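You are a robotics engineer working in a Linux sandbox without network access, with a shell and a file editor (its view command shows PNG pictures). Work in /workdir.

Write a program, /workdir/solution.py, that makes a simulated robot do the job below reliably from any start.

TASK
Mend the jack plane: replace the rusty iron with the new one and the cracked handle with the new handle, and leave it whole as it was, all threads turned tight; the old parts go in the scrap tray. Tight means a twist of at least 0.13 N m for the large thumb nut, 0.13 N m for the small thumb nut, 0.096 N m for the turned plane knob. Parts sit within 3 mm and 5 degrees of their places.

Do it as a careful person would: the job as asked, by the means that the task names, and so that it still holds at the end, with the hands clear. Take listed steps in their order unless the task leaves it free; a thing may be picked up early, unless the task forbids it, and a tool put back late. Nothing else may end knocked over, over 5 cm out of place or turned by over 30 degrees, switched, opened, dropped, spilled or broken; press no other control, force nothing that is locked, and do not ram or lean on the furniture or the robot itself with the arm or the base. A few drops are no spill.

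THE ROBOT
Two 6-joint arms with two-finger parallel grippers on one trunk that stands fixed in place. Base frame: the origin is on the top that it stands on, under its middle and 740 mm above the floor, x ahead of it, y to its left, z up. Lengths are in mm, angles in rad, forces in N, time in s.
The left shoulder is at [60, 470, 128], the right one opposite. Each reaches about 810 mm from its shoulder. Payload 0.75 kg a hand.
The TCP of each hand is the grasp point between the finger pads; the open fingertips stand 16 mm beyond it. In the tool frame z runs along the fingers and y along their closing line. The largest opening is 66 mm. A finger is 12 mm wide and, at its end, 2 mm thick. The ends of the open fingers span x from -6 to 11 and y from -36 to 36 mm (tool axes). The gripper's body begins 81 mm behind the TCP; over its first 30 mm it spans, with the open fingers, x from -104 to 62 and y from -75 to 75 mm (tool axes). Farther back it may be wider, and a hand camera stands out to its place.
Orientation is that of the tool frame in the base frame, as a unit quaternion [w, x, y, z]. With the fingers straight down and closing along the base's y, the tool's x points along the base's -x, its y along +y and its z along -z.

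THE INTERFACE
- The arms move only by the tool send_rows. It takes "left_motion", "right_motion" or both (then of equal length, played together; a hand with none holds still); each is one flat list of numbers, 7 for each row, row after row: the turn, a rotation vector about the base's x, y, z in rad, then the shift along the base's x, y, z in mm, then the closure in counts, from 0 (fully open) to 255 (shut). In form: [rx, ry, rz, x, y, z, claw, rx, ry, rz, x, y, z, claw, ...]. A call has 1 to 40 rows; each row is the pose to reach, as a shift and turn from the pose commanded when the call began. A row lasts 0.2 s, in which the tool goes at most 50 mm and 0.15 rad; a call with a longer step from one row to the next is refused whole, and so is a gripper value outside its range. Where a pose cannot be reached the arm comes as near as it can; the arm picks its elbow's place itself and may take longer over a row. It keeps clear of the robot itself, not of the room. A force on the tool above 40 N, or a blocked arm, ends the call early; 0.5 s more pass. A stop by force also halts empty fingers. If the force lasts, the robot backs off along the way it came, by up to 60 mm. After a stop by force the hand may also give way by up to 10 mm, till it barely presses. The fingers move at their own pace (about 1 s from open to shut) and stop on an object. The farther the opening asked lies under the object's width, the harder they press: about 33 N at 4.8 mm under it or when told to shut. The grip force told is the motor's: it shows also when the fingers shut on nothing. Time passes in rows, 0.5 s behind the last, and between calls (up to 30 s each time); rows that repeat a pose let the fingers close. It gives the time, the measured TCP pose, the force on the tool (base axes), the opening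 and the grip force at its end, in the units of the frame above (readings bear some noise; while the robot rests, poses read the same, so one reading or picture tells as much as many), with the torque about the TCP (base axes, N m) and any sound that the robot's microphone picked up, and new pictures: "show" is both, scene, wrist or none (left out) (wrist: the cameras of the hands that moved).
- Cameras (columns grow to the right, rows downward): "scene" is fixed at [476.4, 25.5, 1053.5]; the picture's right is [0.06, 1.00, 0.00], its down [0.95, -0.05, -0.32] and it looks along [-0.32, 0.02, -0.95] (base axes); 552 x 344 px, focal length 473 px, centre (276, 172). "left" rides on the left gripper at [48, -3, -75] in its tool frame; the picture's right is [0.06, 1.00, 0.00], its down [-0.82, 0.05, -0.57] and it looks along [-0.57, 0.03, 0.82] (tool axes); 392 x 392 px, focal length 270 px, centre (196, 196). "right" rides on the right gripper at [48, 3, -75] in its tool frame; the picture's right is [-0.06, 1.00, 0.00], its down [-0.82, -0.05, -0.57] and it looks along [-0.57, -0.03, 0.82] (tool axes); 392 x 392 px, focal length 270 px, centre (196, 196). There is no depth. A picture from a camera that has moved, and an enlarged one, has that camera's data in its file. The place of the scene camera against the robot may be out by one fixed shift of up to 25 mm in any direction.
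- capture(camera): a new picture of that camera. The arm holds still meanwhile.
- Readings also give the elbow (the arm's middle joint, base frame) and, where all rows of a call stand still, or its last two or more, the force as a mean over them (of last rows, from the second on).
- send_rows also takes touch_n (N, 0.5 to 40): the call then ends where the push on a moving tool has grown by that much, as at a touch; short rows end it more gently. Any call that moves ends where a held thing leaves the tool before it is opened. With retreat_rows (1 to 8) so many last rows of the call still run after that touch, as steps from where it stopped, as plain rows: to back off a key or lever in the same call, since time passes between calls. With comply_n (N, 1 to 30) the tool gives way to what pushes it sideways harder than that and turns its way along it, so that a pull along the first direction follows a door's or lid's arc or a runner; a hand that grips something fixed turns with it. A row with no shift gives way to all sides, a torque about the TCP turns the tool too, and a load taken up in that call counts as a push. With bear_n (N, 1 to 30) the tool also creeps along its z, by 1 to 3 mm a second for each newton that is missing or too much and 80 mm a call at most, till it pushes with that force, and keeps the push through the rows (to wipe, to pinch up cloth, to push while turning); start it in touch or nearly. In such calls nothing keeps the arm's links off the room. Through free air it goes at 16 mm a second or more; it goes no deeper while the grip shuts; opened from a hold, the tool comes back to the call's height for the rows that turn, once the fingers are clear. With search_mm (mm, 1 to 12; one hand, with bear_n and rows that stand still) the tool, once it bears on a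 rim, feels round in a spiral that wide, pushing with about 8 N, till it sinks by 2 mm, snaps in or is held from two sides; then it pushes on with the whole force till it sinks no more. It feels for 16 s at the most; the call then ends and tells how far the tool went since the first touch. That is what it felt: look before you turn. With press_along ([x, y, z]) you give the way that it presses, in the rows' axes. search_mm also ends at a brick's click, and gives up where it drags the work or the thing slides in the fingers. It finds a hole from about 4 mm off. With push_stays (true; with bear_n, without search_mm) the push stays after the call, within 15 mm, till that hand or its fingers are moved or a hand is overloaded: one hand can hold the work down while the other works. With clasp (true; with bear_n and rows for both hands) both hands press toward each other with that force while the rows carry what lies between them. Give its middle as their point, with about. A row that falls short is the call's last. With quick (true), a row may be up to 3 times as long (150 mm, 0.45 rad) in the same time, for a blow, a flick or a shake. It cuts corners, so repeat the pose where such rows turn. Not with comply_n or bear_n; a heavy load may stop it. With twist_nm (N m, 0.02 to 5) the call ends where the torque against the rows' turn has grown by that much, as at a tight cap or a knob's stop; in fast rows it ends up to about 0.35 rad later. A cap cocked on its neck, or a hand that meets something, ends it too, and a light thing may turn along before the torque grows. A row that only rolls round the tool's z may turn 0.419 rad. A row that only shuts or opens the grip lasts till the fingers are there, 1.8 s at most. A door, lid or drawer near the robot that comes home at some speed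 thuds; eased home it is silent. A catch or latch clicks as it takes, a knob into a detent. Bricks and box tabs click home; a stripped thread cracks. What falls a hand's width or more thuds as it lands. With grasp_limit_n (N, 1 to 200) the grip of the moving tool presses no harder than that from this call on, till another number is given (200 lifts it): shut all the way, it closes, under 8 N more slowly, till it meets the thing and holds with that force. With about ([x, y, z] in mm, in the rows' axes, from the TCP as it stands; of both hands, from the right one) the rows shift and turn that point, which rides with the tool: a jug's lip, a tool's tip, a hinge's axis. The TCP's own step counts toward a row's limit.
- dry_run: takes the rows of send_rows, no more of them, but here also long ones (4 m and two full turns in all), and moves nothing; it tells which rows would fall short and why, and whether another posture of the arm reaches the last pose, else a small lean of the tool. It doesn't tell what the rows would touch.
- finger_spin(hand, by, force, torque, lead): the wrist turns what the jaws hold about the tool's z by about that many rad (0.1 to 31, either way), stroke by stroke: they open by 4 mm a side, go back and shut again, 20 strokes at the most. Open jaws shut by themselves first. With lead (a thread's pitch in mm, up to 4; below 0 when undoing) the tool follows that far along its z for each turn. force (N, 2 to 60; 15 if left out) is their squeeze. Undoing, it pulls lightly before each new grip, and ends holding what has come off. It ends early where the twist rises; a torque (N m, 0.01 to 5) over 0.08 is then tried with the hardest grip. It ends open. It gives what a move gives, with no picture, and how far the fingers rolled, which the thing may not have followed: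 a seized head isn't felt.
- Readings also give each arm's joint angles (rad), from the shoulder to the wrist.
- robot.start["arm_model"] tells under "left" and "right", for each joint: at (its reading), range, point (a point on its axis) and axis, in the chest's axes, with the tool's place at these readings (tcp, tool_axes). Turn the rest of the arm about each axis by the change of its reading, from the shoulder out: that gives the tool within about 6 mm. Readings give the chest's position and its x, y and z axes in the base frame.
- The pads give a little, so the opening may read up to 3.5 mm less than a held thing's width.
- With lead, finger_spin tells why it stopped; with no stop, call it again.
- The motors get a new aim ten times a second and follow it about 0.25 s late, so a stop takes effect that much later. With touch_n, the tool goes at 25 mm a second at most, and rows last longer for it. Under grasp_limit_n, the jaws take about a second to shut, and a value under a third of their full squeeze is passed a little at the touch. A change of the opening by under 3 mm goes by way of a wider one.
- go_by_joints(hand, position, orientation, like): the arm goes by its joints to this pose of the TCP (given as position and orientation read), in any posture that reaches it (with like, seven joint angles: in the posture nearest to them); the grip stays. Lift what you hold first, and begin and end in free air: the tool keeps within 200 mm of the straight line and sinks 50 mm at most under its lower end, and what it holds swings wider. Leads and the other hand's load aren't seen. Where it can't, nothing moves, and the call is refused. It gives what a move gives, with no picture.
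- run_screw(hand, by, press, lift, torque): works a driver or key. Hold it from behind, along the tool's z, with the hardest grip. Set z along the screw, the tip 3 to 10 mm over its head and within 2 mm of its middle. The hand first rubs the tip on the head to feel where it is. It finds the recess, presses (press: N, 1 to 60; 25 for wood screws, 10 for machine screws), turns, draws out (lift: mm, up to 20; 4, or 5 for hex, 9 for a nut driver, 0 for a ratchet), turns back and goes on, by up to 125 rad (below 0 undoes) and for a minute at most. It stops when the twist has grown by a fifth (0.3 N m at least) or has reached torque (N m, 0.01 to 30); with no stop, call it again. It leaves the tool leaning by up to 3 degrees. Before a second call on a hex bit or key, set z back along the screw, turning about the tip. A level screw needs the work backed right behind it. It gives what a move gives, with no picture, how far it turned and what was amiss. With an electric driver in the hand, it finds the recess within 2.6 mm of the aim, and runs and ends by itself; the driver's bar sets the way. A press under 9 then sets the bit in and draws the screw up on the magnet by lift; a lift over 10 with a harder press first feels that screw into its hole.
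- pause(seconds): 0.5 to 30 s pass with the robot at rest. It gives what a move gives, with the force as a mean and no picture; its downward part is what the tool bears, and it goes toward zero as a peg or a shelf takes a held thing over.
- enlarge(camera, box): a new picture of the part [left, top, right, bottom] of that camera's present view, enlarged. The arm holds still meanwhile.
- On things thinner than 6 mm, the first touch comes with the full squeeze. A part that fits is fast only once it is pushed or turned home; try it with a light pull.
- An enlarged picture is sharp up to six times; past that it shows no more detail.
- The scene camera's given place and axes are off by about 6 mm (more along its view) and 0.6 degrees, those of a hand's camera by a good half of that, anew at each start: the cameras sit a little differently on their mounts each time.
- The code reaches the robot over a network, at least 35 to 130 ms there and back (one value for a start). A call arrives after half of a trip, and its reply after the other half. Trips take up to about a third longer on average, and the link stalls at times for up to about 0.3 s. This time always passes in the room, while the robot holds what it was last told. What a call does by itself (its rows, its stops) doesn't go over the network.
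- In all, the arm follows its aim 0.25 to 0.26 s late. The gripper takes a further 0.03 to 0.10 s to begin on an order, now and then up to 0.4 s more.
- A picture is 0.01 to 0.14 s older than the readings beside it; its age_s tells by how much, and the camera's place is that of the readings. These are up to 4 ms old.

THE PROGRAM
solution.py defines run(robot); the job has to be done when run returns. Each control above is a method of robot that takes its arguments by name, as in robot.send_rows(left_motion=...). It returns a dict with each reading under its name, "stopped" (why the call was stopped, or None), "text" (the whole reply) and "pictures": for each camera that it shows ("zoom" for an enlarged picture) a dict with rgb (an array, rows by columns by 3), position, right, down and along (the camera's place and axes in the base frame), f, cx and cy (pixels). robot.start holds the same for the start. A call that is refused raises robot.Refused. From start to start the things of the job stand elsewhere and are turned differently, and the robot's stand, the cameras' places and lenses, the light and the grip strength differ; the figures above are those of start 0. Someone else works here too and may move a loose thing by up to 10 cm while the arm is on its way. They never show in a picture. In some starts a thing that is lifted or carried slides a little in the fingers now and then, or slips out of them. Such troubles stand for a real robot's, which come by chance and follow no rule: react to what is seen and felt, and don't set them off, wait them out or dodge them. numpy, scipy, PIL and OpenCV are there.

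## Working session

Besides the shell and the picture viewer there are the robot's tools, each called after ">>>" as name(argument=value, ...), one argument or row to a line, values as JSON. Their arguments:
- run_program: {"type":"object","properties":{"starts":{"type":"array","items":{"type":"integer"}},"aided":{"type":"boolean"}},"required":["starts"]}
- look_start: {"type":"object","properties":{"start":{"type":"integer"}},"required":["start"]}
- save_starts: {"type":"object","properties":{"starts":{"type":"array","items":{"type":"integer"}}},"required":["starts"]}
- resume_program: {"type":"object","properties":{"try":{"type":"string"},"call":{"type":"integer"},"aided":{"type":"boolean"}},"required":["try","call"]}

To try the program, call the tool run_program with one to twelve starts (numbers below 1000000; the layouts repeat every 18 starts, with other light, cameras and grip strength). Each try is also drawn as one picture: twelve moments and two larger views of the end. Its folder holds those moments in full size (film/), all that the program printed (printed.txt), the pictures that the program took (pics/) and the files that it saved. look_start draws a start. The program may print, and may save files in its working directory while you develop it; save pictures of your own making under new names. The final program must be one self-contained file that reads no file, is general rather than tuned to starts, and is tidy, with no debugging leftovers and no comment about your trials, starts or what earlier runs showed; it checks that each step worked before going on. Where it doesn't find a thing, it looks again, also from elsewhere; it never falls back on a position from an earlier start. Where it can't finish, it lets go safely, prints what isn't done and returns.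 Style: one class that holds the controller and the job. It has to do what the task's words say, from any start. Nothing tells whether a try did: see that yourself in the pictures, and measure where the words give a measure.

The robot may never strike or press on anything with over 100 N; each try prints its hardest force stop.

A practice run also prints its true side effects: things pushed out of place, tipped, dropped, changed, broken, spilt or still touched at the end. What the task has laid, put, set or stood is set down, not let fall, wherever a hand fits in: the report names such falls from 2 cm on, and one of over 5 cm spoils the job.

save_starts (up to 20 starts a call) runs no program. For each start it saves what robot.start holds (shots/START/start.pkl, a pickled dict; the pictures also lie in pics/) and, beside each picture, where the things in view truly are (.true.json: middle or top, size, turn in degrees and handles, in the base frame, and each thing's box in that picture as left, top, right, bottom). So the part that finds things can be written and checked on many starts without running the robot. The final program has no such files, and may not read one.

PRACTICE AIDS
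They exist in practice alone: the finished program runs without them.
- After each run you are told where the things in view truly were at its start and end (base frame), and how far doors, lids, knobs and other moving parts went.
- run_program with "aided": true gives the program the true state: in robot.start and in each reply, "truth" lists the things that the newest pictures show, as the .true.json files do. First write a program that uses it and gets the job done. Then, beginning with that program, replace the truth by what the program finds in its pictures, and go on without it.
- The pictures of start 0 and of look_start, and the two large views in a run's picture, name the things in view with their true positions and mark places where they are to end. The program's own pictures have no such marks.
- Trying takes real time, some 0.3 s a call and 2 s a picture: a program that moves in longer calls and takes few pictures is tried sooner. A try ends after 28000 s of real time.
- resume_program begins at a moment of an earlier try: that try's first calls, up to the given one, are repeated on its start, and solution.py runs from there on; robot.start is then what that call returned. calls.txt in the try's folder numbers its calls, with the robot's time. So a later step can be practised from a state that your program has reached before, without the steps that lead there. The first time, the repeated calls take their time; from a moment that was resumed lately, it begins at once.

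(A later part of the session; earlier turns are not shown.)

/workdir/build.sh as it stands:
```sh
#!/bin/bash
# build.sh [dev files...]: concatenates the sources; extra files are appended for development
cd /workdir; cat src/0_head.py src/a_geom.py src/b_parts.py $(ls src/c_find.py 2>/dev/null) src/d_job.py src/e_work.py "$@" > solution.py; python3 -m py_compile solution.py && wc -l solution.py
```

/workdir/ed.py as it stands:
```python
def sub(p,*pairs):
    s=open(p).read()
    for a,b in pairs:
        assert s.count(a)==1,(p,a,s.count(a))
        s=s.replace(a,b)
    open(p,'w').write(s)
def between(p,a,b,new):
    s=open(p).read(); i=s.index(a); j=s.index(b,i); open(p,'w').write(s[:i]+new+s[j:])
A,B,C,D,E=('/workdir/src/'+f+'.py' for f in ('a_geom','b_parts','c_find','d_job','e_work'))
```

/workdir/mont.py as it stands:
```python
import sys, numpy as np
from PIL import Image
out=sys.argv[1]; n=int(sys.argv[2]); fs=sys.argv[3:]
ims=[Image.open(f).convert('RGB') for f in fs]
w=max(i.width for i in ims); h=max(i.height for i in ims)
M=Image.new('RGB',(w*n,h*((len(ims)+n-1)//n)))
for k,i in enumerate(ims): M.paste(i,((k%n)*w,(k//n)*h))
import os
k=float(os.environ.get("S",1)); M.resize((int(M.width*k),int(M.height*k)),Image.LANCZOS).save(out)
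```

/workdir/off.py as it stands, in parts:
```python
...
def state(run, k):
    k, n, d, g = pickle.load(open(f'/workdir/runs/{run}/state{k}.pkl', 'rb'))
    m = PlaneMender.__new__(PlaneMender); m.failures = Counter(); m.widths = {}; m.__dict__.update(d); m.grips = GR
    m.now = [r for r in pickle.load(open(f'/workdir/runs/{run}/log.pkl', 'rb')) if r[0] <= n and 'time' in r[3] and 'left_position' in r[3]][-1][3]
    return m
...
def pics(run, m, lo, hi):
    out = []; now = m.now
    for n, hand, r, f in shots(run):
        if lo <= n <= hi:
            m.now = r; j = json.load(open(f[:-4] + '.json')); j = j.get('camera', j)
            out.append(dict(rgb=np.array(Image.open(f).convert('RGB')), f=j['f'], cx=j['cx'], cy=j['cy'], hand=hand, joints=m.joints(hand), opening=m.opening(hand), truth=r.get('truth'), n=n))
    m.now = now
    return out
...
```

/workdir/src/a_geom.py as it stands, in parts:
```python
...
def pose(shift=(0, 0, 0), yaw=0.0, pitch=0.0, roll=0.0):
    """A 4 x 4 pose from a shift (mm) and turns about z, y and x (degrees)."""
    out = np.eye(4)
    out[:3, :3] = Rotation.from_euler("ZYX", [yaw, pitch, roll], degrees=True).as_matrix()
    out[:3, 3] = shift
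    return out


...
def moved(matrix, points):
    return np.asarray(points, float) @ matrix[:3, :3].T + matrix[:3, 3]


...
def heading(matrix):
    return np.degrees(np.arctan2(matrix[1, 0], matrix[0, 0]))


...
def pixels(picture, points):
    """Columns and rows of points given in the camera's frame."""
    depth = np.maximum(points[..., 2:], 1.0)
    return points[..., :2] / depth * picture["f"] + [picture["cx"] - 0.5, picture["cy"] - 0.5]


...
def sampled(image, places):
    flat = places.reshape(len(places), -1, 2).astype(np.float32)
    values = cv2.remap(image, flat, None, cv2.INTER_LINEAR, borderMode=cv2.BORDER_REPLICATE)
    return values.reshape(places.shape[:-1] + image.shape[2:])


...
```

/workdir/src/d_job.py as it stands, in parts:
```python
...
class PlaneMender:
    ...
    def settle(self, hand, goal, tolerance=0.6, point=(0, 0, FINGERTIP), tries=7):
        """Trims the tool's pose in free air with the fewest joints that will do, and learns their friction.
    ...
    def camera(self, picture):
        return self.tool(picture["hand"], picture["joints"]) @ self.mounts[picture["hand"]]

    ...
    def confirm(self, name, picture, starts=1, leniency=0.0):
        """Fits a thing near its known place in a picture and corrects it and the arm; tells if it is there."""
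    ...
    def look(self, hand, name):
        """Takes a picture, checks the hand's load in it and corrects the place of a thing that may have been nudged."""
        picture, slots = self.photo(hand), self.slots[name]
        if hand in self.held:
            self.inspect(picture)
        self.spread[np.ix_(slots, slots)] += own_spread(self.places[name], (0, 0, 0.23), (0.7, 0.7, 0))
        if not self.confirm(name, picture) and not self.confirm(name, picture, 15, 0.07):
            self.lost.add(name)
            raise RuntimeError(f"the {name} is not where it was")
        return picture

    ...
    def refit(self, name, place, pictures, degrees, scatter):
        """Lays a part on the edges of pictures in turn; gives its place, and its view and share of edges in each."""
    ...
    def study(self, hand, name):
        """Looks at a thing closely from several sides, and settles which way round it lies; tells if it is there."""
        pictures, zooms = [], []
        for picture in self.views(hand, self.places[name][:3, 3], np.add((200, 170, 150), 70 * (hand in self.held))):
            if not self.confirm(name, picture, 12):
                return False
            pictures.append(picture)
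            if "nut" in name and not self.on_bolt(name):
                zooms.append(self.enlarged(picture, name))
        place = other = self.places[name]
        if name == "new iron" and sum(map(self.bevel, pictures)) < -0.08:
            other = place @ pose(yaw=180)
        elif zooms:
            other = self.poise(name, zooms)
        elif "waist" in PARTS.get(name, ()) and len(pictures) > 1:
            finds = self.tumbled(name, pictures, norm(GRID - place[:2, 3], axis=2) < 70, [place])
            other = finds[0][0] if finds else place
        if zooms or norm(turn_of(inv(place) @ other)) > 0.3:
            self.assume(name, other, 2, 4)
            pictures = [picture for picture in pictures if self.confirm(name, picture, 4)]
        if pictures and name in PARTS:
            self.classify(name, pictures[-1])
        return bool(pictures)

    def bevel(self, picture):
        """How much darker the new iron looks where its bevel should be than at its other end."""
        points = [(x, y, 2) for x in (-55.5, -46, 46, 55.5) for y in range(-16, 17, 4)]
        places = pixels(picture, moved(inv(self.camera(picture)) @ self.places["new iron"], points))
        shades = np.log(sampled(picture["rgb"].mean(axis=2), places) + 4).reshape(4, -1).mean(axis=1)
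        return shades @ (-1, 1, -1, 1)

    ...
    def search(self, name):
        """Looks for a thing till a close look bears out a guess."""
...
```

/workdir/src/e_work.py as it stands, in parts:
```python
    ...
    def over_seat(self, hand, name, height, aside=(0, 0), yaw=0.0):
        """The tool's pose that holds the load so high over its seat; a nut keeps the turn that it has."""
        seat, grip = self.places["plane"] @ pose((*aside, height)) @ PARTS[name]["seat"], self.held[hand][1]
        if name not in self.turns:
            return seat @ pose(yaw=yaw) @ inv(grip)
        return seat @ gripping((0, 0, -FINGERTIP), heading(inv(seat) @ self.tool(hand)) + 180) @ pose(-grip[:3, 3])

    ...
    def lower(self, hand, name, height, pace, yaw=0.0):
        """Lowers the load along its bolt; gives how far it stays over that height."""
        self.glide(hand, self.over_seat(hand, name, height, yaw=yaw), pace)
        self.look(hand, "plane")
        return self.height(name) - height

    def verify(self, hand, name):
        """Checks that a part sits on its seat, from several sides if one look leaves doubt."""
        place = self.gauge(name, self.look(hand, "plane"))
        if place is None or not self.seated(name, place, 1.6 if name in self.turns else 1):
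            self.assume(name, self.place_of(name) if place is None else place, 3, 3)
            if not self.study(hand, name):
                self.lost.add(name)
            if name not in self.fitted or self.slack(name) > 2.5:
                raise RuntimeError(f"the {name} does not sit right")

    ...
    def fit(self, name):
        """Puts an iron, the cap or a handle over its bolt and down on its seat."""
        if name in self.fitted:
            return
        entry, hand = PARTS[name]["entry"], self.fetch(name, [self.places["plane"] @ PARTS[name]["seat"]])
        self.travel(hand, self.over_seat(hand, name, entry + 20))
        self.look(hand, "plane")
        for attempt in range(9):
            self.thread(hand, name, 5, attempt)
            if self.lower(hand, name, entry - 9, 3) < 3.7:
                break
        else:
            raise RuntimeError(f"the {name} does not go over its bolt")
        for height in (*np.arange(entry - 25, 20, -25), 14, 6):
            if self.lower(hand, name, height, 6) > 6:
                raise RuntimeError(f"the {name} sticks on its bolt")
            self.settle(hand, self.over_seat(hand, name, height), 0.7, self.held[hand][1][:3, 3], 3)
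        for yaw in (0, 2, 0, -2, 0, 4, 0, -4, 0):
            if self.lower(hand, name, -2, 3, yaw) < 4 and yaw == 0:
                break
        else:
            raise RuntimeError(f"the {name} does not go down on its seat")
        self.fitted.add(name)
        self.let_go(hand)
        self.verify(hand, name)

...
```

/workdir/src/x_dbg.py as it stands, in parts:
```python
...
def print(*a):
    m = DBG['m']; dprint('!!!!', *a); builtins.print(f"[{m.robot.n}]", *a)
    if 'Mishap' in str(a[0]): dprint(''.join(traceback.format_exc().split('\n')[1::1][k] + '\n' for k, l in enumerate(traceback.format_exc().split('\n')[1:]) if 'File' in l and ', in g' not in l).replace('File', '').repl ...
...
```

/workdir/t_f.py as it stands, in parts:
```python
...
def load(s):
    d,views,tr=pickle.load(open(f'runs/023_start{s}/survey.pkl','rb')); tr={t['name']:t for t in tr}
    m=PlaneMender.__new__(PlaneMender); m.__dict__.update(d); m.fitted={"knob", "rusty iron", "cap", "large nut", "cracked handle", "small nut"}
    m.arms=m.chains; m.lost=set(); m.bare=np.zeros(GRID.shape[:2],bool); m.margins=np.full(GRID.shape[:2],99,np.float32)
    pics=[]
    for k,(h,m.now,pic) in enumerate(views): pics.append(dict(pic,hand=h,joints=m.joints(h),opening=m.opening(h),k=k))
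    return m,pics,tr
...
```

View /tmp/m.jpg

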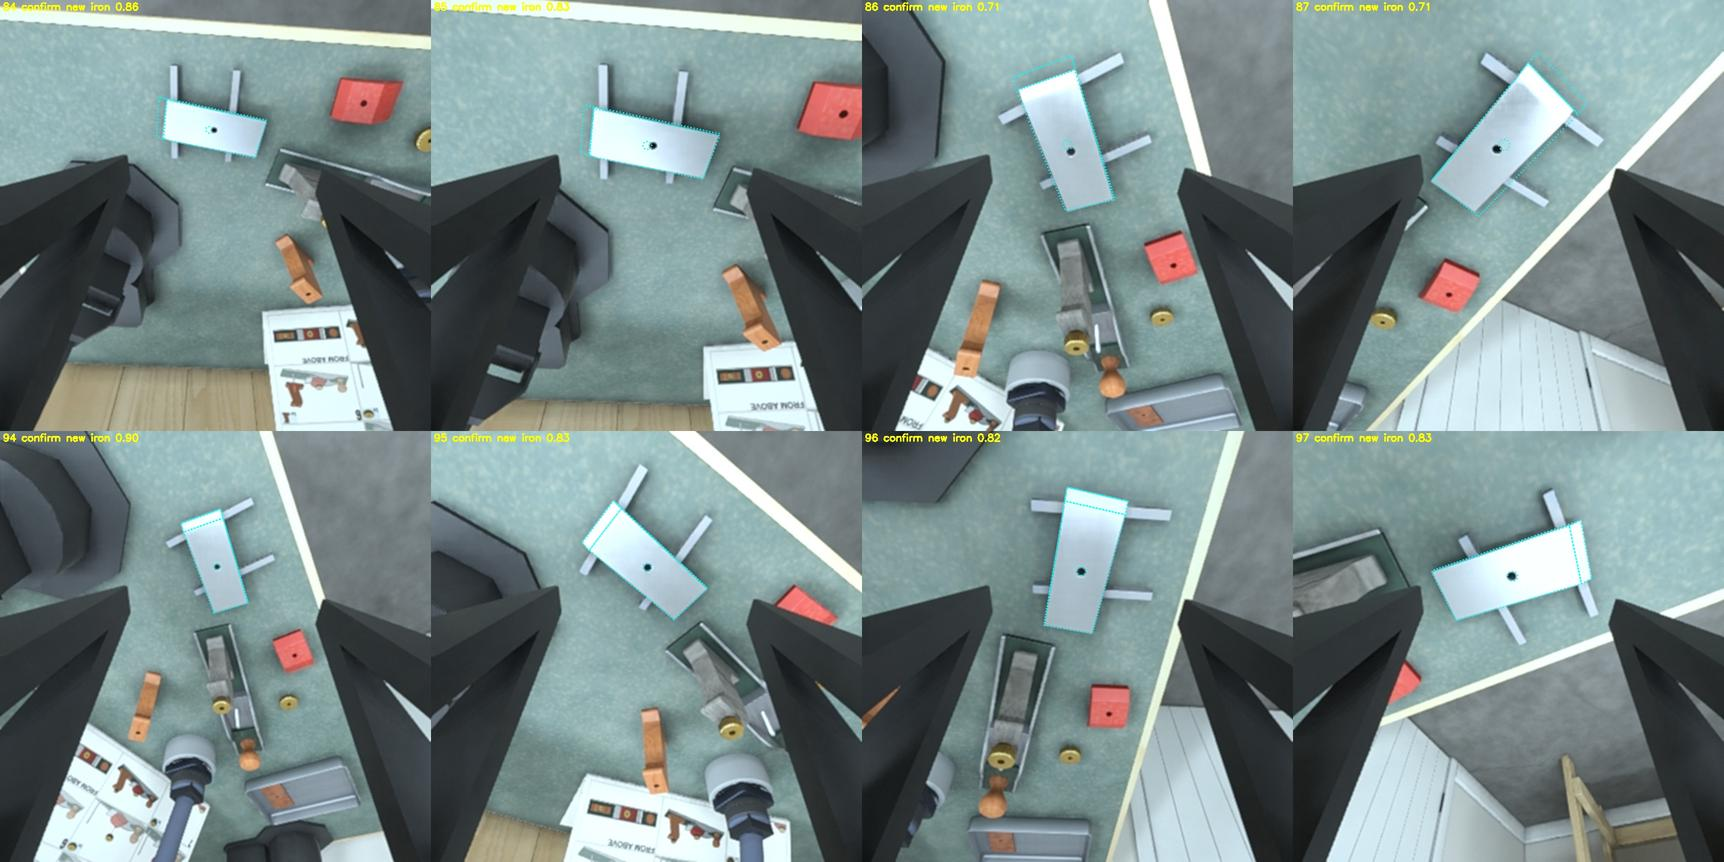

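```bash
cd /workdir && ./build.sh >/dev/null && cat > /tmp/bv.py <<'EOF'
import sys,os; sys.path.insert(0,'/workdir')
from off import *
def prof(m,p,place):
    xs=(-57,-54,-48,-45,-39,-36,36,39,45,48,54,57)
    pts=[(x,y,2 if x>-51 else 2+(x+51)*0.41) for x in xs for y in range(-16,17,4)]
    pl=pixels(p,moved(inv(m.camera(p))@place,pts))
    s=np.log(sampled(p['rgb'].mean(axis=2),pl)+4).reshape(6,-1).mean(axis=1)
    return s
out=[]
runs=sorted(d for d in os.listdir('/workdir/runs') if d[:3] in('031','033','034','035','036','037','038','040') and os.path.exists(f'/workdir/runs/{d}/state3.pkl') and os.path.exists(f'/workdir/runs/{d}/log.pkl'))
jobs=[(r,'3',None) for r in runs]+[('040_start177','3',(317,323)),('040_start177','3',(341,347))]
for r,k,rng in jobs:
    try:
        m=state(r,k); n=pickle.load(open(f'/workdir/runs/{r}/state{k}.pkl','rb'))[1]
        if 'new iron' not in m.places: continue
        P=pics(r,m,*(rng or (n-8,n)))[-3:]; place=m.places['new iron']
        if rng: place=pose((215.2,325.4,14),-97.3)
        place,views,sh=m.refit('new iron',place,P,1,1)
        S=np.array([prof(m,p,m.camera(p)@v) for p,v in zip(P,views)])
        a=(S[:,0]-S[:,1])-(S[:,1]-S[:,2]); b=(S[:,5]-S[:,4])-(S[:,4]-S[:,3])
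        print(r,round(heading(place)),'raw',(S[:,0]-S[:,1]).round(2),(S[:,5]-S[:,4]).round(2),'2nd',a.round(2),b.round(2),'abs %.2f %.2f'%(abs(a).sum()-abs(b).sum(), abs(S[:,0]-S[:,1]).sum()-abs(S[:,5]-S[:,4]).sum()),'old %.2f'%((S[:,1]-S[:,0]+S[:,5]-S[:,4]).sum()),flush=True)
    except Exception as e: print(r,'ERR',e)
EOF
python3 /tmp/bv.py | cut -c1-170
```

```text
031_start136 102 raw [-0.18 -0.25 -0.03] [-0.  0. -0.] 2nd [-0.18 -0.25 -0.  ] [ 0.  0. -0.] abs 0.43 0.46 old 0.46
031_start137 108 raw [-0.18 -0.18 -0.28] [-0.   -0.   -0.01] 2nd [-0.17 -0.18 -0.26] [-0.    0.   -0.01] abs 0.60 0.62 old 0.62
031_start138 84 raw [-0.25 -0.29 -0.15] [0.   0.   0.04] 2nd [-0.25 -0.28 -0.15] [-0.   -0.   -0.03] abs 0.64 0.65 old 0.73
031_start139 81 raw [-0.05 -0.15 -0.01] [-0. -0. -0.] 2nd [-0.05 -0.13 -0.01] [-0. -0. -0.] abs 0.18 0.21 old 0.21
031_start140 113 raw [-0.28 -0.32 -0.13] [0.   0.   0.06] 2nd [-0.28 -0.29 -0.11] [-0.    0.    0.02] abs 0.65 0.67 old 0.79
031_start141 90 raw [-0.18 -0.4  -0.36] [-0.  0. -0.] 2nd [-0.15 -0.4  -0.33] [-0.  0.  0.] abs 0.87 0.94 old 0.94
031_start142 107 raw [-0.18 -0.04 -0.1 ] [-0.    0.04 -0.03] 2nd [-0.14 -0.02 -0.09] [-0.    0.01  0.04] abs 0.20 0.25 old 0.33
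031_start143 64 raw [-0.29 -0.29 -0.09] [-0.  0.  0.] 2nd [-0.29 -0.28 -0.07] [-0.  0.  0.] abs 0.64 0.67 old 0.67
031_start144 75 raw [-0.29 -0.13 -0.04] [0.01 0.06 0.02] 2nd [-0.24 -0.13 -0.01] [-0.01 -0.01  0.01] abs 0.36 0.37 old 0.56
031_start145 120 raw [-0.07  0.01 -0.01] [0.08 0.05 0.  ] 2nd [-0.06  0.01  0.  ] [ 0.04  0.01 -0.  ] abs 0.02 -0.03 old 0.21
031_start146 107 raw [-0.16 -0.23 -0.29] [ 0. -0. -0.] 2nd [-0.15 -0.23 -0.28] [ 0. -0. -0.] abs 0.65 0.67 old 0.67
031_start147 101 raw [-0.16 -0.26 -0.14] [ 0. -0.  0.] 2nd [-0.16 -0.26 -0.12] [-0. -0.  0.] abs 0.54 0.56 old 0.56
033_start150 76 raw [-0.18 -0.12 -0.21] [0. 0. 0.] 2nd [-0.15 -0.12 -0.2 ] [ 0.   -0.03 -0.03] abs 0.41 0.51 old 0.52
033_start151 -114 raw [-0.18 -0.34 -0.16] [-0.   -0.    0.02] 2nd [-0.14 -0.34 -0.16] [-0.   -0.   -0.06] abs 0.58 0.66 old 0.71
033_start153 72 raw [-0.36 -0.24 -0.17] [-0. -0.  0.] 2nd [-0.34 -0.24 -0.15] [-0.   -0.   -0.02] abs 0.71 0.77 old 0.77
033_start154 102 raw [-0.24 -0.28 -0.05] [ 0. -0. -0.] 2nd [-0.24 -0.28 -0.02] [ 0. -0.  0.] abs 0.54 0.57 old 0.57
033_start155 107 raw [-0.28 -0.32 -0.32] [ 0.    0.   -0.03] 2nd [-0.26 -0.32 -0.28] [ 0.    0.   -0.01] abs 0.84 0.89 old 0.90
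033_start158 112 raw [-0.17 -0.19 -0.04] [ 0.   -0.    0.03] 2nd [-0.17 -0.17 -0.03] [ 0. -0.  0.] abs 0.38 0.37 old 0.44
033_start159 90 raw [-0.11 -0.13 -0.17] [ 0. -0.  0.] 2nd [-0.11 -0.13 -0.17] [ 0. -0.  0.] abs 0.41 0.41 old 0.41
033_start160 107 raw [-0.21 -0.04 -0.1 ] [ 0.    0.04 -0.03] 2nd [-0.17 -0.04 -0.09] [-0.    0.01  0.04] abs 0.25 0.29 old 0.38
033_start161 64 raw [-0.28 -0.26 -0.1 ] [0. 0. 0.] 2nd [-0.28 -0.26 -0.07] [ 0. -0. -0.] abs 0.61 0.64 old 0.65
035_start162 75 raw [-0.29 -0.13 -0.04] [0.01 0.07 0.04] 2nd [-0.25 -0.13 -0.01] [-0.01 -0.01  0.03] abs 0.33 0.34 old 0.56
035_start163 118 raw [-0.08 -0.01 -0.04] [ 0.05  0.04 -0.  ] 2nd [-0.07 -0.   -0.03] [0.03 0.   0.  ] abs 0.06 0.03 old 0.22
035_start164 108 raw [-0.15 -0.21 -0.28] [ 0.   -0.   -0.01] 2nd [-0.13 -0.21 -0.27] [ 0. -0. -0.] abs 0.61 0.64 old 0.64
035_start165 102 raw [-0.04 -0.07 -0.05] [ 0.05  0.07 -0.  ] 2nd [-0.03 -0.07 -0.03] [ 0.   -0.01 -0.  ] abs 0.11 0.04 old 0.28
035_start166 96 raw [-0.04 -0.06 -0.06] [0.02 0.02 0.  ] 2nd [-0.03 -0.05 -0.03] [-0.02 -0.03 -0.  ] abs 0.07 0.11 old 0.20
035_start167 101 raw [-0.32 -0.33 -0.07] [ 0.  0. -0.] 2nd [-0.32 -0.33 -0.04] [ 0. -0. -0.] abs 0.68 0.72 old 0.72
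035_start168 76 raw [-0.22 -0.14 -0.19] [0.   0.06 0.06] 2nd [-0.19 -0.13 -0.19] [-0.   -0.   -0.03] abs 0.47 0.43 old 0.67
035_start169 -114 raw [-0.18 -0.43 -0.17] [0.  0.  0.1] 2nd [-0.13 -0.43 -0.17] [-0. -0. -0.] abs 0.73 0.68 old 0.88
035_start170 69 raw [-0.07 -0.12 -0.33] [-0.    0.04  0.  ] 2nd [-0.05 -0.12 -0.28] [-0.   -0.02 -0.  ] abs 0.42 0.47 old 0.56
035_start171 72 raw [-0.38 -0.34 -0.16] [-0. -0. -0.] 2nd [-0.35 -0.34 -0.13] [-0.   -0.   -0.02] abs 0.80 0.87 old 0.87
035_start172 102 raw [-0.24 -0.3  -0.04] [-0.  0.  0.] 2nd [-0.24 -0.3  -0.  ] [-0.  0.  0.] abs 0.54 0.57 old 0.57
035_start173 108 raw [-0.07 -0.08 -0.14] [-0. -0.  0.] 2nd [-0.07 -0.08 -0.14] [-0. -0.  0.] abs 0.29 0.28 old 0.29
036_start167 ERR list index out of range
037_start167 ERR list index out of range
038_start136 102 raw [-0.17 -0.25 -0.04] [-0.  0. -0.] 2nd [-0.18 -0.25 -0.01] [-0.  0. -0.] abs 0.43 0.46 old 0.46
038_start138 84 raw [-0.26 -0.29 -0.11] [0.   0.   0.03] 2nd [-0.25 -0.29 -0.11] [-0.    0.   -0.01] abs 0.63 0.63 old 0.69
038_start139 81 raw [-0.06 -0.04 -0.  ] [-0. -0.  0.] 2nd [-0.05 -0.03 -0.  ] [ 0. -0.  0.] abs 0.08 0.10 old 0.10
038_start141 90 raw [-0.18 -0.39 -0.36] [ 0.  0. -0.] 2nd [-0.15 -0.39 -0.32] [ 0.  0. -0.] abs 0.86 0.93 old 0.94
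038_start142 106 raw [-0.18 -0.03 -0.11] [-0.    0.04 -0.06] 2nd [-0.14 -0.02 -0.09] [-0. -0.  0.] abs 0.25 0.22 old 0.30
038_start150 76 raw [-0.19 -0.13 -0.21] [0.01 0.03 0.  ] 2nd [-0.16 -0.13 -0.19] [-0.   -0.03 -0.03] abs 0.41 0.49 old 0.56
038_start156 84 raw [-0.34 -0.39 -0.1 ] [-0.    0.    0.03] 2nd [-0.34 -0.39 -0.1 ] [-0.    0.   -0.02] abs 0.80 0.80 old 0.86
038_start159 90 raw [-0.14 -0.22 -0.27] [0. 0. 0.] 2nd [-0.13 -0.22 -0.26] [ 0. -0.  0.] abs 0.60 0.63 old 0.63
040_start174 84 raw [-0.22 -0.28 -0.1 ] [-0.    0.    0.02] 2nd [-0.22 -0.28 -0.09] [ 0.    0.   -0.02] abs 0.57 0.57 old 0.61
040_start175 81 raw [-0.06 -0.03 -0.15] [0.04 0.   0.  ] 2nd [-0.05 -0.01 -0.13] [-0.01 -0.01  0.  ] abs 0.17 0.20 old 0.27
040_start176 112 raw [-0.31 -0.22 -0.04] [ 0.   -0.    0.05] 2nd [-0.31 -0.19 -0.04] [-0.   -0.    0.01] abs 0.53 0.52 old 0.62
040_start177 90 raw [-0.14 -0.16 -0.24] [ 0. -0. -0.] 2nd [-0.13 -0.16 -0.23] [ 0. -0. -0.] abs 0.52 0.53 old 0.54
040_start178 107 raw [-0.19 -0.03 -0.1 ] [ 0.01  0.05 -0.1 ] 2nd [-0.15 -0.02 -0.08] [-0.    0.01 -0.04] abs 0.21 0.17 old 0.28
040_start179 64 raw [-0.03 -0.06 -0.08] [-0. -0. -0.] 2nd [-0.03 -0.06 -0.06] [-0. -0. -0.] abs 0.15 0.17 old 0.17
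040_start180 75 raw [-0.28 -0.12 -0.06] [0.   0.05 0.  ] 2nd [-0.24 -0.12 -0.03] [-0.   -0.01 -0.  ] abs 0.37 0.40 old 0.51
040_start181 120 raw [-0.08  0.01 -0.02] [0.03 0.02 0.  ] 2nd [-0.07  0.01 -0.01] [-0.01 -0.01  0.  ] abs 0.08 0.05 old 0.14
040_start182 107 raw [-0.17 -0.32 -0.36] [-0.    0.   -0.01] 2nd [-0.16 -0.32 -0.35] [-0.  0. -0.] abs 0.82 0.85 old 0.85
040_start183 101 raw [-0.16 -0.28 -0.14] [-0. -0.  0.] 2nd [-0.16 -0.28 -0.11] [-0. -0. -0.] abs 0.54 0.57 old 0.57
040_start184 96 raw [-0.04 -0.04 -0.05] [ 0.05  0.08 -0.  ] 2nd [-0.03 -0.04 -0.02] [-0.01  0.   -0.  ] abs 0.08 0.01 old 0.26
040_start187 -114 raw [-0.19 -0.45 -0.18] [ 0.   -0.    0.12] 2nd [-0.15 -0.45 -0.17] [0.   0.   0.01] abs 0.77 0.70 old 0.94
040_start177 -98 raw [0.   0.08 0.08] [-0.04  0.   -0.  ] 2nd [0.   0.02 0.02] [0.01 0.01 0.  ] abs 0.03 0.12 old -0.20
040_start177 -98 raw [ 0.02  0.02 -0.  ] [-0.01 -0.   -0.03] 2nd [ 0.   -0.05 -0.  ] [0.01 0.   0.01] abs 0.04 -0.01 old -0.07
```

```bash
cd /workdir && for d in runs/03[1358]_* runs/040_*; do grep -m1 "candidates new iron" $d/log.txt | python3 -c "
import sys,re
l=sys.stdin.read()
if l:
    ys=[float(x) for x in re.findall(r' y(-?[\d.]+) ',l)]; t=l.split('TRUE')[1].split()
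    print('$d'[-12:],ys,t[-2] if t else None,end=' | ')"; done; echo; python3 - <<'EOF'
import re,glob,collections,numpy as np
# lag at lowering stages
D=collections.defaultdict(list)
for f in sorted(glob.glob('/workdir/runs/03[135]_*/log.txt')+glob.glob('/workdir/runs/040_*/log.txt')):
    t=open(f).read()
    for m in re.finditer(r'==== \d+ fit (new iron|cap|new handle) (.*?)(?=\n====)',t,re.S):
        body=m.group(2).split('!!!!')[0]; body=body[body.rfind('] thread'):]
        hs=[float(x) for x in re.findall(r' h (-?[\d.]+)\n',body)]
        D[m.group(1)].append((f[14:26],hs))
for k,v in D.items():
    print(k); n=collections.Counter(len(h) for _,h in v).most_common(1)[0][0]
    H=np.array([h for _,h in v if len(h)==n]); print(np.percentile(H,[0,50,90,97,100],axis=0).round(1)); print([x for x in v if len(x[1])!=n])
EOF
```

```text
031_start136 [101.4, 101.8, 101.3] 101 | 031_start137 [107.7, 107.3, 107.1] 108 | 031_start138 [84.9, 83.0, -94.6] 84 | 031_start139 [81.8, 81.5, 81.5] 82 | 031_start140 [112.4, 111.8, 112.7] 112 | 031_start141 [89.6, 89.6, 89.5] 89 | 031_start142 [106.2, 105.8, 106.9] 106 | 031_start143 [64.5, 63.1, -116.8] 64 | 031_start144 [74.6, 74.9, 75.4] 75 | 031_start145 [120.5, 120.3, 120.9] 121 | 031_start146 [107.0, 107.1, 107.1] 107 | 031_start147 [101.9, 101.0, 101.4] 101 | 033_start150 [76.6, 76.2, 76.2] 75 | 033_start151 [-113.8, -114.3, -113.0] -114 | 033_start153 [71.9, 73.2, 72.7] 72 | 033_start154 [101.6, 102.1, 101.6] 101 | 033_start155 [107.6, 107.1, 106.5] 108 | 033_start158 [112.1, 112.5, 112.2] 112 | 033_start159 [89.9, 90.0, 89.8] 89 | 033_start160 [106.2, 106.8, 105.8] 106 | 033_start161 [65.3, 63.8, -117.8] 64 | 035_start162 [74.7, 75.6, 75.1] 75 | 035_start163 [119.9, 118.7, 118.5] 119 | 035_start164 [107.2, 107.3, 107.1] 107 |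 035_start165 [102.3, 101.3, 101.8] 101 | 035_start166 [96.0, 96.2, 95.5] 96 | 035_start167 [100.9, 100.4, 100.7] 101 | 035_start168 [76.1, 76.2, 75.8] 75 | 035_start169 [-113.6, -112.5, -113.8] -114 | 035_start170 [68.7, 68.0, 68.5] 69 | 035_start171 [73.1, 71.7, 72.6] 72 | 035_start172 [101.6, 101.7, 101.8] 101 | 035_start173 [107.4, 107.2, 106.5] 108 | 038_start136 [101.8, 102.2, 101.7] 101 | 038_start138 [84.9, 83.0, -95.4] 84 | 038_start139 [81.8, 81.5, 81.5] 82 | 038_start141 [89.6, 89.8, 90.1] 89 | 038_start142 [106.1, 106.7, 105.7] 106 | 038_start150 [76.3, 76.0, 75.9] 75 | 038_start156 [84.7, 83.1, -97.4] None | 038_start159 [90.0, 89.8, 89.7] 89 | 040_start174 [84.6, 83.0, -94.5] 84 | 040_start175 [81.5, 81.8, 81.8] 82 | 040_start176 [111.8, 111.9, 112.2] 112 | 040_start177 [90.1, 90.0, 90.1] 89 | 040_start178 [106.1, 106.8, 105.8] 106 | 040_start179 [63.0, 64.4, -116.0] 64 | 040_start180 [74.9, 75.5, 75.1] 75 | 040_start181 [120.4, 119.7, 119.7] 120 | 040_start182 [107.0, 107.0, 107.2] 107 | 040_start183 [101.2, 101.3, 102.1] 101 | 040_start184 [96.3, 96.1, 95.6] 96 | 040_start187 [-113.9, -114.1, -112.6] -114 | 
new iron
[[26.9  9.4  1.2 -0.8]
 [30.6 13.3  5.  -0.2]
 [31.8 15.5  6.7  0.2]
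 [32.4 18.2  7.4  0.3]
 [32.7 19.6  9.   1.6]]
[('035_start163', []), ('035_start171', []), ('035_start172', []), ('040_start177', [29.1, 18.4, 13.8]), ('040_start179', [31.1, 18.8, 9.5, 2.8, 0.1, 0.0])]
cap
[[23.  12.3  3.7 -0.5]
 [26.  14.7  6.2  0.2]
 [27.5 15.5  7.5  0.6]
 [27.9 15.8  7.6  1. ]
 [27.9 15.9  7.9  1.1]]
[('031_start139', []), ('033_start161', []), ('035_start164', []), ('035_start170', []), ('035_start172', [])]
new handle
[[92.1 75.1 50.9 25.6 13.   3.8 -1.6]
 [93.5 77.6 52.4 27.4 14.5  6.2  0.4]
 [94.2 78.6 53.5 28.  15.4  7.2  0.8]
 [94.5 79.3 53.9 29.  15.6  7.5  0.9]
 [94.7 80.1 54.8 29.1 15.8  7.8  1.2]]
[('031_start146', []), ('035_start162', []), ('035_start163', []), ('035_start166', []), ('035_start168', []), ('035_start170', [])]
```

```bash
cd /workdir && python3 - <<'EOF'
from ed import *
sub(E,('''        for height in (*np.arange(entry - 25, 20, -25), 14, 6):
            if self.lower(hand, name, height, 6) > 6:
                raise RuntimeError(f"the {name} sticks on its bolt")
            self.settle(hand, self.over_seat(hand, name, height), 0.7, self.held[hand][1][:3, 3], 3)
        for yaw in (0, 2, 0, -2, 0, 4, 0, -4, 0):
            if self.lower(hand, name, -2, 3, yaw) < 4 and yaw == 0:
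                break
        else:
            raise RuntimeError(f"the {name} does not go down on its seat")
        self.fitted.add(name)
''','''        for height in (*np.arange(entry - 17, 20, -25), 14, 6):
            self.jiggle(hand, name, height, 6, 3)
            self.settle(hand, self.over_seat(hand, name, height), 0.5, self.held[hand][1][:3, 3], 3)
        self.jiggle(hand, name, -2, 3, 4)
        self.fitted.add(name)
'''),
('''    def verify(self, hand, name):''','''    def jiggle(self, hand, name, height, pace, allowance):
        """Lowers the load to that height, and turns it to and fro about its bolt if it catches on the way."""
        for yaw in (0, 2, 0, -2, 0, 4, 0, -4, 0):
            if self.lower(hand, name, height, pace, yaw) < allowance and yaw == 0:
                return
        raise RuntimeError(f"the {name} does not go down to its seat")

    def verify(self, hand, name):'''))
sub(D,('sum(map(self.bevel, pictures)) < -0.08','sum(map(self.bevel, pictures)) < -0.06'),
('''        """How much darker the new iron looks where its bevel should be than at its other end."""
        points = [(x, y, 2) for x in (-55.5, -46, 46, 55.5) for y in range(-16, 17, 4)]
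''','''        """How much more the new iron's shade breaks off where its bevel should be than at its other end."""
        points = [(x, y, min(2, 23 + 0.41 * x)) for x in (-55.5, -46.5, -37.5, 37.5, 46.5, 55.5) for y in range(-16, 17, 2)]
'''),
('''.reshape(4, -1).mean(axis=1)
        return shades @ (-1, 1, -1, 1)''','''.reshape(2, 3, -1).mean(axis=2)
        return abs(shades @ (1, -2, 1)) @ (1, -1)'''))
EOF
grep -n "Mishap" runs/040_start180/log.txt; awk 'NR>=330 && NR<=420' runs/040_start180/log.txt | grep -n -B22 -A22 "plane is not where" | cut -c1-200
```

```text
370:!!!! Mishap: the plane is not where it was.
702:!!!! Mishap: the left arm stopped in row 1 (left hand): the held thing left the tool; the commanded pose is now the measured one.
19-[311-312 t752] look right plane jack plan [164, -22, 54] 113 0 | large thu [168, -36, 80] -90 0 grip [0.4 0.1 0. ] [-1.2  0.3 20.9] h 28.7
20-[312-313 t755] roll right True j5 0.000 lag -0.000 Tz -0.02 F [-1.0, -1.9, -1.9] turns 6.46
21-   fit o103 inspect  share 0.87 step [-0.1  0.1 -0. ] [-0.1 -0.1 -0.4]
22-   fit o104 confirm plane share 0.80 step [ 0.3  0.  -0.1] [-0.7  1.9 -0.3]
23-[313-314 t756] look right plane jack plan [164, -22, 54] 113 0 | large thu [169, -36, 81] 76 0 grip [0.3 0.3 0. ] [-1.1  0.2 21.3] h 29.2
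24-[314-315 t758] roll right True j5 2.890 lag 0.010 Tz -0.04 F [-0.5, -0.7, -1.4] turns 6.46
25-   fit o105 inspect  share 0.81 step [-0.   0.1 -0. ] [-0.  -0.   0.3]
26-   fit o106 confirm plane share 0.72 step [-0.   0.4  0. ] [-1.6 -1.3 -1.7]
27-[315-316 t759] look right plane jack plan [164, -22, 54] 113 0 | large thu [169, -36, 82] -119 0 grip [0.3 0.3 0. ] [-1.1  0.1 21. ] h 31.7
28-[316-317 t762] glide right at [175. -34.  78.] miss [ 0.2 -0.1 -0.2] [ 0.3 -0.1  1.8] F [-0.1, -1.6, -1.5] w 29.1
29-   fit o107 inspect  share 0.74 step [-0.1  0.  -0. ] [-0.  -0.1  0. ]
30-   fit o108 confirm plane share 0.62 step [ 0. -0. -0.] [1.  0.1 0.5]
31-   fit o109 confirm plane share 0.66 step [0.1 0.1 0.1] [ 0.   0.2 -0.3]
32-[317-318 t762] look right plane jack plan [164, -22, 54] 113 0 | large thu [170, -36, 62] -118 1 grip [0.2 0.4 0. ] [-1.1  0.1 20.9] h 12.6
33-[318-328 t777] settle right at [175. -34.  77.] miss [ 0.5 -0.  -0.2] [ 0.3 -0.3 -0.6] F [-0.5, 1.6, -1.1] w 29.1
34-[316-329 t780] thread right large nut h 6.3 off [-0.5  0.9] F [-1.1, -5.4, 10.3]
35-[329-330 t785] roll right True j5 -2.896 lag -0.004 Tz 0.02 F [-1.1, -3.9, 6.1] turns 6.46
36-[331-332 t788] glide right at [174. -34.  75.] miss [ 0.7 -0.3  0.1] [0.9 2.7 6.7] F [-0.5, -1.9, -17.1] w 28.9
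37-[331-333 t789] tug right False F [0.3, -0.6, 2.9]
38-[334-335 t794] roll right True j5 2.896 lag 0.004 Tz 0.01 F [0.0, -1.0, -0.2] turns 5.08
39-   fit o110 confirm plane share 0.59 step [-0.2  0.1 -0.2] [-1.3  0.9  0.6]
40-   fit o111 confirm plane share 0.60 step [-0.2  0.1 -0.2] [-1.4  0.9  0.7]
41:!!!! Mishap: the plane is not where it was.
42-   "", line 1996, in attempt
43-   "", line 1952, in screw_on
44-   "", line 1808, in regrip
45-   "", line 1136, in look
46-
47----- recover large nut {'plane'}
48-[336-337 t798] glide right at [173. -33. 123.] miss [ 0.1 -0.1  0. ] [0.4 1.3 0.9] F [0.3, 2.6, 0.9] w 43.0
49-[338-339 t808] travel right at [168. -89. 296.] miss [-0.  -0.1  0.1] [-0.6  0.6  0.7] F [1.0, 2.5, 1.9] w 66.1
50-[340-340 t809] candidates plane [168.1 -19.4   2.2] y112.3 t0.4 TRUE jack plan [163, -23, 54] 112 0
51-   fit o112 confirm plane share 0.86 step [-0.3 -0.1  0. ] [0.3 0.  1.8]
52-[341-342 t815] travel right at [167. -70. 216.] miss [ 0.1  0.  -0.1] [ 1.1 -0.2  0.2] F [0.1, 2.2, 0.8] w 66.1
53-   fit o113 confirm plane share 0.87 step [-0.1 -0.1  0. ] [ 0.3  0.5 -0. ]
54-[343-344 t821] travel right at [130. -42. 186.] miss [-0.  -0.2 -0.1] [ 0.7  0.2 -0.1] F [0.0, 0.2, -0.4] w 66.1
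55-   fit o114 confirm plane share 0.78 step [-0.  -0.2 -0. ] [ 0.9 -0.2 -0.2]
56-[345-346 t827] travel right at [134.  -2. 166.] miss [ 0.2 -0.2  0.1] [1.1 0.4 1.4] F [0.8, 1.8, 1.2] w 66.1
57-   fit o115 confirm plane share 0.80 step [ 0.1 -0.  -0.1] [-0.2 -1.  -0.6]
58-[340-347 t828] study right plane True [166.6 -21.8   0. ] y112.3 t0.0 fitted False TRUE jack plan [163, -23, 54] 112 0
59-[347-347 t828] wrist_for large nut right -2.9 2.9
60-[348-349 t834] travel right at [173. -37. 137.] miss [-0.1  0.1  0.2] [ 0.5  0.6 -1. ] F [-0.2, -2.1, -1.6] w 43.1
61-   fit o116 confirm plane share 0.86 step [ 0.  -0.4  0.1] [0.6 0.  2.2]
62-[349-350 t834] look right plane jack plan [163, -23, 54] 112 0 | large thu [169, -38, 55] -93 0
63-[350-351 t836] glide right at [173. -38. 102.] miss [-0.   0.1  0.3] [1.1 0.3 0.4] F [-1.0, -2.4, -1.0] w 43.1
```

```bash
cd /workdir && S=0.7 python3 mont.py /tmp/m.jpg 3 runs/040_start180/o1{06,09,11}.jpg; python3 - <<'EOF'
import re,glob,numpy as np
S=[]
for f in sorted(glob.glob('/workdir/runs/03[135]_*/log.txt')+glob.glob('/workdir/runs/040_*/log.txt')):
    L=open(f).read().split('\n')
    s=[float(re.search(r'share ([\d.]+)',L[k-1]).group(1)) for k,l in enumerate(L) if ' look ' in l and ' plane' in l[:40] and 'confirm plane' in L[k-1]]
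    if s: S.append((min(s),f[14:26],np.percentile(s,[3,10,50]).round(2), sum('plane is not where' in l for l in L)))
for s in sorted(S,key=lambda s:s[0])[:16]: print(s)
EOF
```

```text
(0.62, '040_start174', array([0.64, 0.7 , 0.9 ]), 0)
(0.63, '035_start162', array([0.64, 0.71, 0.9 ]), 0)
(0.63, '035_start169', array([0.66, 0.72, 0.9 ]), 0)
(0.64, '031_start144', array([0.65, 0.78, 0.9 ]), 0)
(0.65, '040_start180', array([0.66, 0.72, 0.88]), 1)
(0.67, '033_start161', array([0.74, 0.8 , 0.89]), 0)
(0.67, '040_start177', array([0.69, 0.76, 0.87]), 0)
(0.68, '031_start143', array([0.73, 0.78, 0.86]), 0)
(0.68, '033_start153', array([0.69, 0.78, 0.85]), 0)
(0.68, '033_start154', array([0.74, 0.82, 0.9 ]), 0)
(0.69, '040_start184', array([0.72, 0.79, 0.88]), 0)
(0.7, '035_start166', array([0.77, 0.79, 0.89]), 0)
(0.7, '040_start179', array([0.74, 0.84, 0.91]), 0)
(0.71, '031_start147', array([0.79, 0.83, 0.89]), 0)
(0.71, '035_start172', array([0.77, 0.83, 0.92]), 0)
(0.72, '031_start137', array([0.78, 0.84, 0.89]), 0)
```

View /tmp/m.jpg

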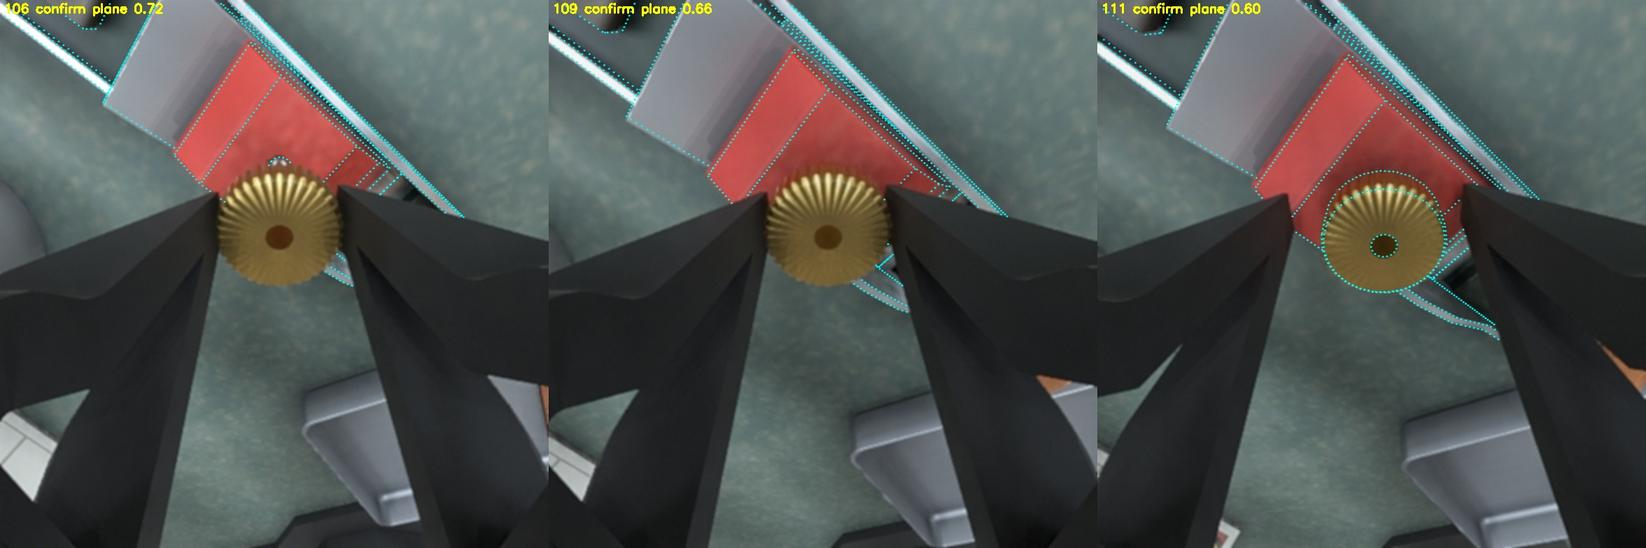

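```bash
cd /workdir && grep -B1 -h "is not where it was" runs/02[5-9]_*/log.txt runs/03*/log.txt runs/040*/log.txt | grep fit | awk '{print $4,$5,$6,$7}' | sed 's/step//' | sort | tr '\n' ';'; sed -n '690,703p' runs/040_start180/log.txt | cut -c1-200;  sed -n '703,790p' runs/040_start180/log.txt | grep -v "fit o\|travel\|glide\|settle" | cut -c1-200 | head -30
```

```text
cap share 0.37 ;cap share 0.48 ;cap share 0.49 ;cap share 0.50 ;cap share 0.53 ;cracked handle share 0.57;cracked handle share 0.60;large nut share 0.00;large nut share 0.00;large nut share 0.00;large nut share 0.43;large nut share 0.45;large nut share 0.51;large nut share 0.55;large nut share 0.55;large nut share 0.55;large nut share 0.58;large nut share 0.61;new handle share 0.13;new handle share 0.25;new handle share 0.31;new handle share 0.35;new handle share 0.41;new iron share 0.29;plane share 0.60 ;small nut share 0.00;small nut share 0.00;small nut share 0.00;small nut share 0.00;small nut share 0.60;[619-620 t1368] glide left at [222.  81.  53.] miss [-0.4  0.   0.2] [ 0.7 -2.9 -0.5] F [0.2, 0.4, -0.6] w 35.1
[620-621 t1370] settle left at [222.  81.  53.] miss [0.1 0.3 0.2] [-0.2 -0.9 -0.6] F [2.0, -2.2, 1.1] w 35.1
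   fit o196 confirm small nut share 0.91 step [ 0.  -0.  -0.1] [-0.  -0.2 -0.6]
[621-622 t1370] look left small nut small thu [217, 79, 7] -130 0
[622-623 t1373] glide left at [222.  81.  18.] miss [-0.3  0.2 -0.2] [ 0.4  0.6 -0.2] F [0.6, -1.8, 0.3] w 35.1
   fit o197 confirm small nut share 0.92 step [0.  0.1 0.1] [ 0.3 -0.2 -0. ]
[623-624 t1374] look left small nut small thu [217, 79, 7] -130 0
[624-629 t1380] settle left at [222.  81.  18.] miss [-0.3 -0.1 -0.1] [-0.1  0.  -0.8] F [-0.1, 0.9, -1.1] w 35.1
[629-630 t1382] close left small nut w 20.2 G 28.8
[630-630 t1382] take left small nut [ 0.4  -0.   19.05]
[630-631 t1384] glide left at [222.  81.  35.] miss [-0.2 -0.1 -0. ] [-0.5  0.2  1. ] F [0.9, -1.4, -1.2] w 0.0
  [632] send_rows {} STOP stopped in row 1 (left hand): the held thing left the tool; the commanded pose is now the measured one
!!!! Mishap: the left arm stopped in row 1 (left hand): the held thing left the tool; the commanded pose is now the measured one.
   "", line 1996, in attempt
   "", line 1996, in attempt
   "", line 1947, in screw_on
   "", line 1841, in start_nut
   "", line 1743, in fetch
   "", line 1670, in pick
   "", line 1636, in lift
   "", line 1615, in pull
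   "", line 896, in play
   "", line 881, in send

---- recover small nut set()
[633-634 t1386] anchor left [222.95  81.37  34.08] F [0.6, -1.5, -0.7]
[638-638 t1395] candidates small nut [223.3  73.1  -1.1] y29.9 t1.4 ; [223.2  73.8  -0.6] y119.9 t0.7 ; [217.9  76.6  17. ] y30.2 t1.1 TRUE small thu [218, 71, 7] -129 0
[648-648 t1411] poise small nut [222.6  73.3  -0.2] y130.1 t2.9 small thu [218, 71, 7] -129 0
[638-648 t1411] study left small nut True [222.8  73.2  -0. ] y130.1 t0.0 fitted False TRUE small thu [218, 71, 7] -129 0
[648-648 t1411] plan small nut left tool tilt 0 -> [134.3  67.  100. ] y-71.5 t0.0
[650-651 t1428] look left small nut small thu [218, 71, 7] -129 0
[653-654 t1440] look left small nut small thu [218, 71, 7] -129 0
[655-656 t1443] look left small nut small thu [218, 71, 7] -129 0
[657-658 t1446] look left small nut small thu [218, 71, 7] -129 0
[658-659 t1447] close left small nut w 20.5 G 28.5
[659-659 t1447] take left small nut [ 0.23  0.   18.16]
[663-663 t1454] wrist_for small nut left -2.9 2.9
[664-665 t1459] look left plane jack plan [161, -28, 54] 108 0 | small thu [129, 64, 139] -170 0 grip [-0.   0.1  0. ] [ 0.3  0.  20.1] h 30.2
[665-666 t1462] roll left True j5 -0.007 lag 0.007 Tz -0.02 F [-0.3, 0.2, -0.4] turns 6.46
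[666-667 t1463] look left plane jack plan [161, -28, 54] 108 0 | small thu [128, 68, 138] -5 0 grip [0.  0.1 0. ] [ 0.3  0.  21.1] h 29.4
[667-668 t1466] roll left True j5 2.894 lag 0.006 Tz -0.01 F [-0.5, 1.5, -1.1] turns 6.46
[668-669 t1466] look left plane jack plan [161, -28, 54] 108 0 | small thu [129, 64, 139] 161 0 grip [-0.   0.2  0. ] [ 0.3  0.  21.7] h 29.0
[670-671 t1469] look left plane jack plan [161, -28, 54] 108 0 | small thu [130, 64, 124] 161 0 grip [-0.   0.3 -0. ] [ 0.4  0.  21.7] h 14.3
[669-675 t1476] thread left small nut h 4.3 off [ 0.7 -0.4] F [-0.4, 0.5, 0.1]
```

```bash
cd /workdir && python3 - <<'EOF'
from ed import *
sub(D,('not self.confirm(name, picture, 15, 0.07):','not self.confirm(name, picture, 15, 0.15 if name == "plane" else 0.07):'))
EOF
./build.sh; export OMP_NUM_THREADS=1; (time timeout 560 python3 mc.py 84) 2>&1 | cut -c1-300
```

```text
2037 solution.py
9 L7 new iron rest0 at [-30.  92.] gap 8 cpu54  / re is no way to set the new iron down.
20 L16 small nut rest1 at [270. 188.] gap 60 cpu28 smn:l52>(220,205) smn:l52>(220,205) smn:l52>(220,205) smn:l52>(220,205) smn:l52>(220,205) smn:l52>(220,205) smn:l52>(220,205)  /  left arm cannot reach its goal.
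24 L7 rusty iron rest0 at [ -34. -102.] gap 21 cpu33 rui:l25>(40,245) rui:r25>(40,230) rui:r25>(0,-170) rui:r25>(40,230) rui:r25>(0,-170) rui:r25>(40,230) rui:r25>(0,-170) rui:r25>(40,230) rui:r25>(0,-170) rui:r25>(40,230) rui:r25>(0,-170) rui:r25>(40,230)  /  left arm has no clear way. /  right arm
65 L3 new iron rest0 at [219. -20.] gap 4 cpu29  / re is no way to set the new iron down.
66 L17 rusty iron rest0 at [88. -3.] gap 3 cpu14  / re is no way to set the rusty iron down.
71 L17 cap rest1 at [92. 67.] gap 29 cpu18  / re is no way to set the cap down.
78 of 84

real	5m53.050s
user	11m32.358s
sys	0m0.432s
```

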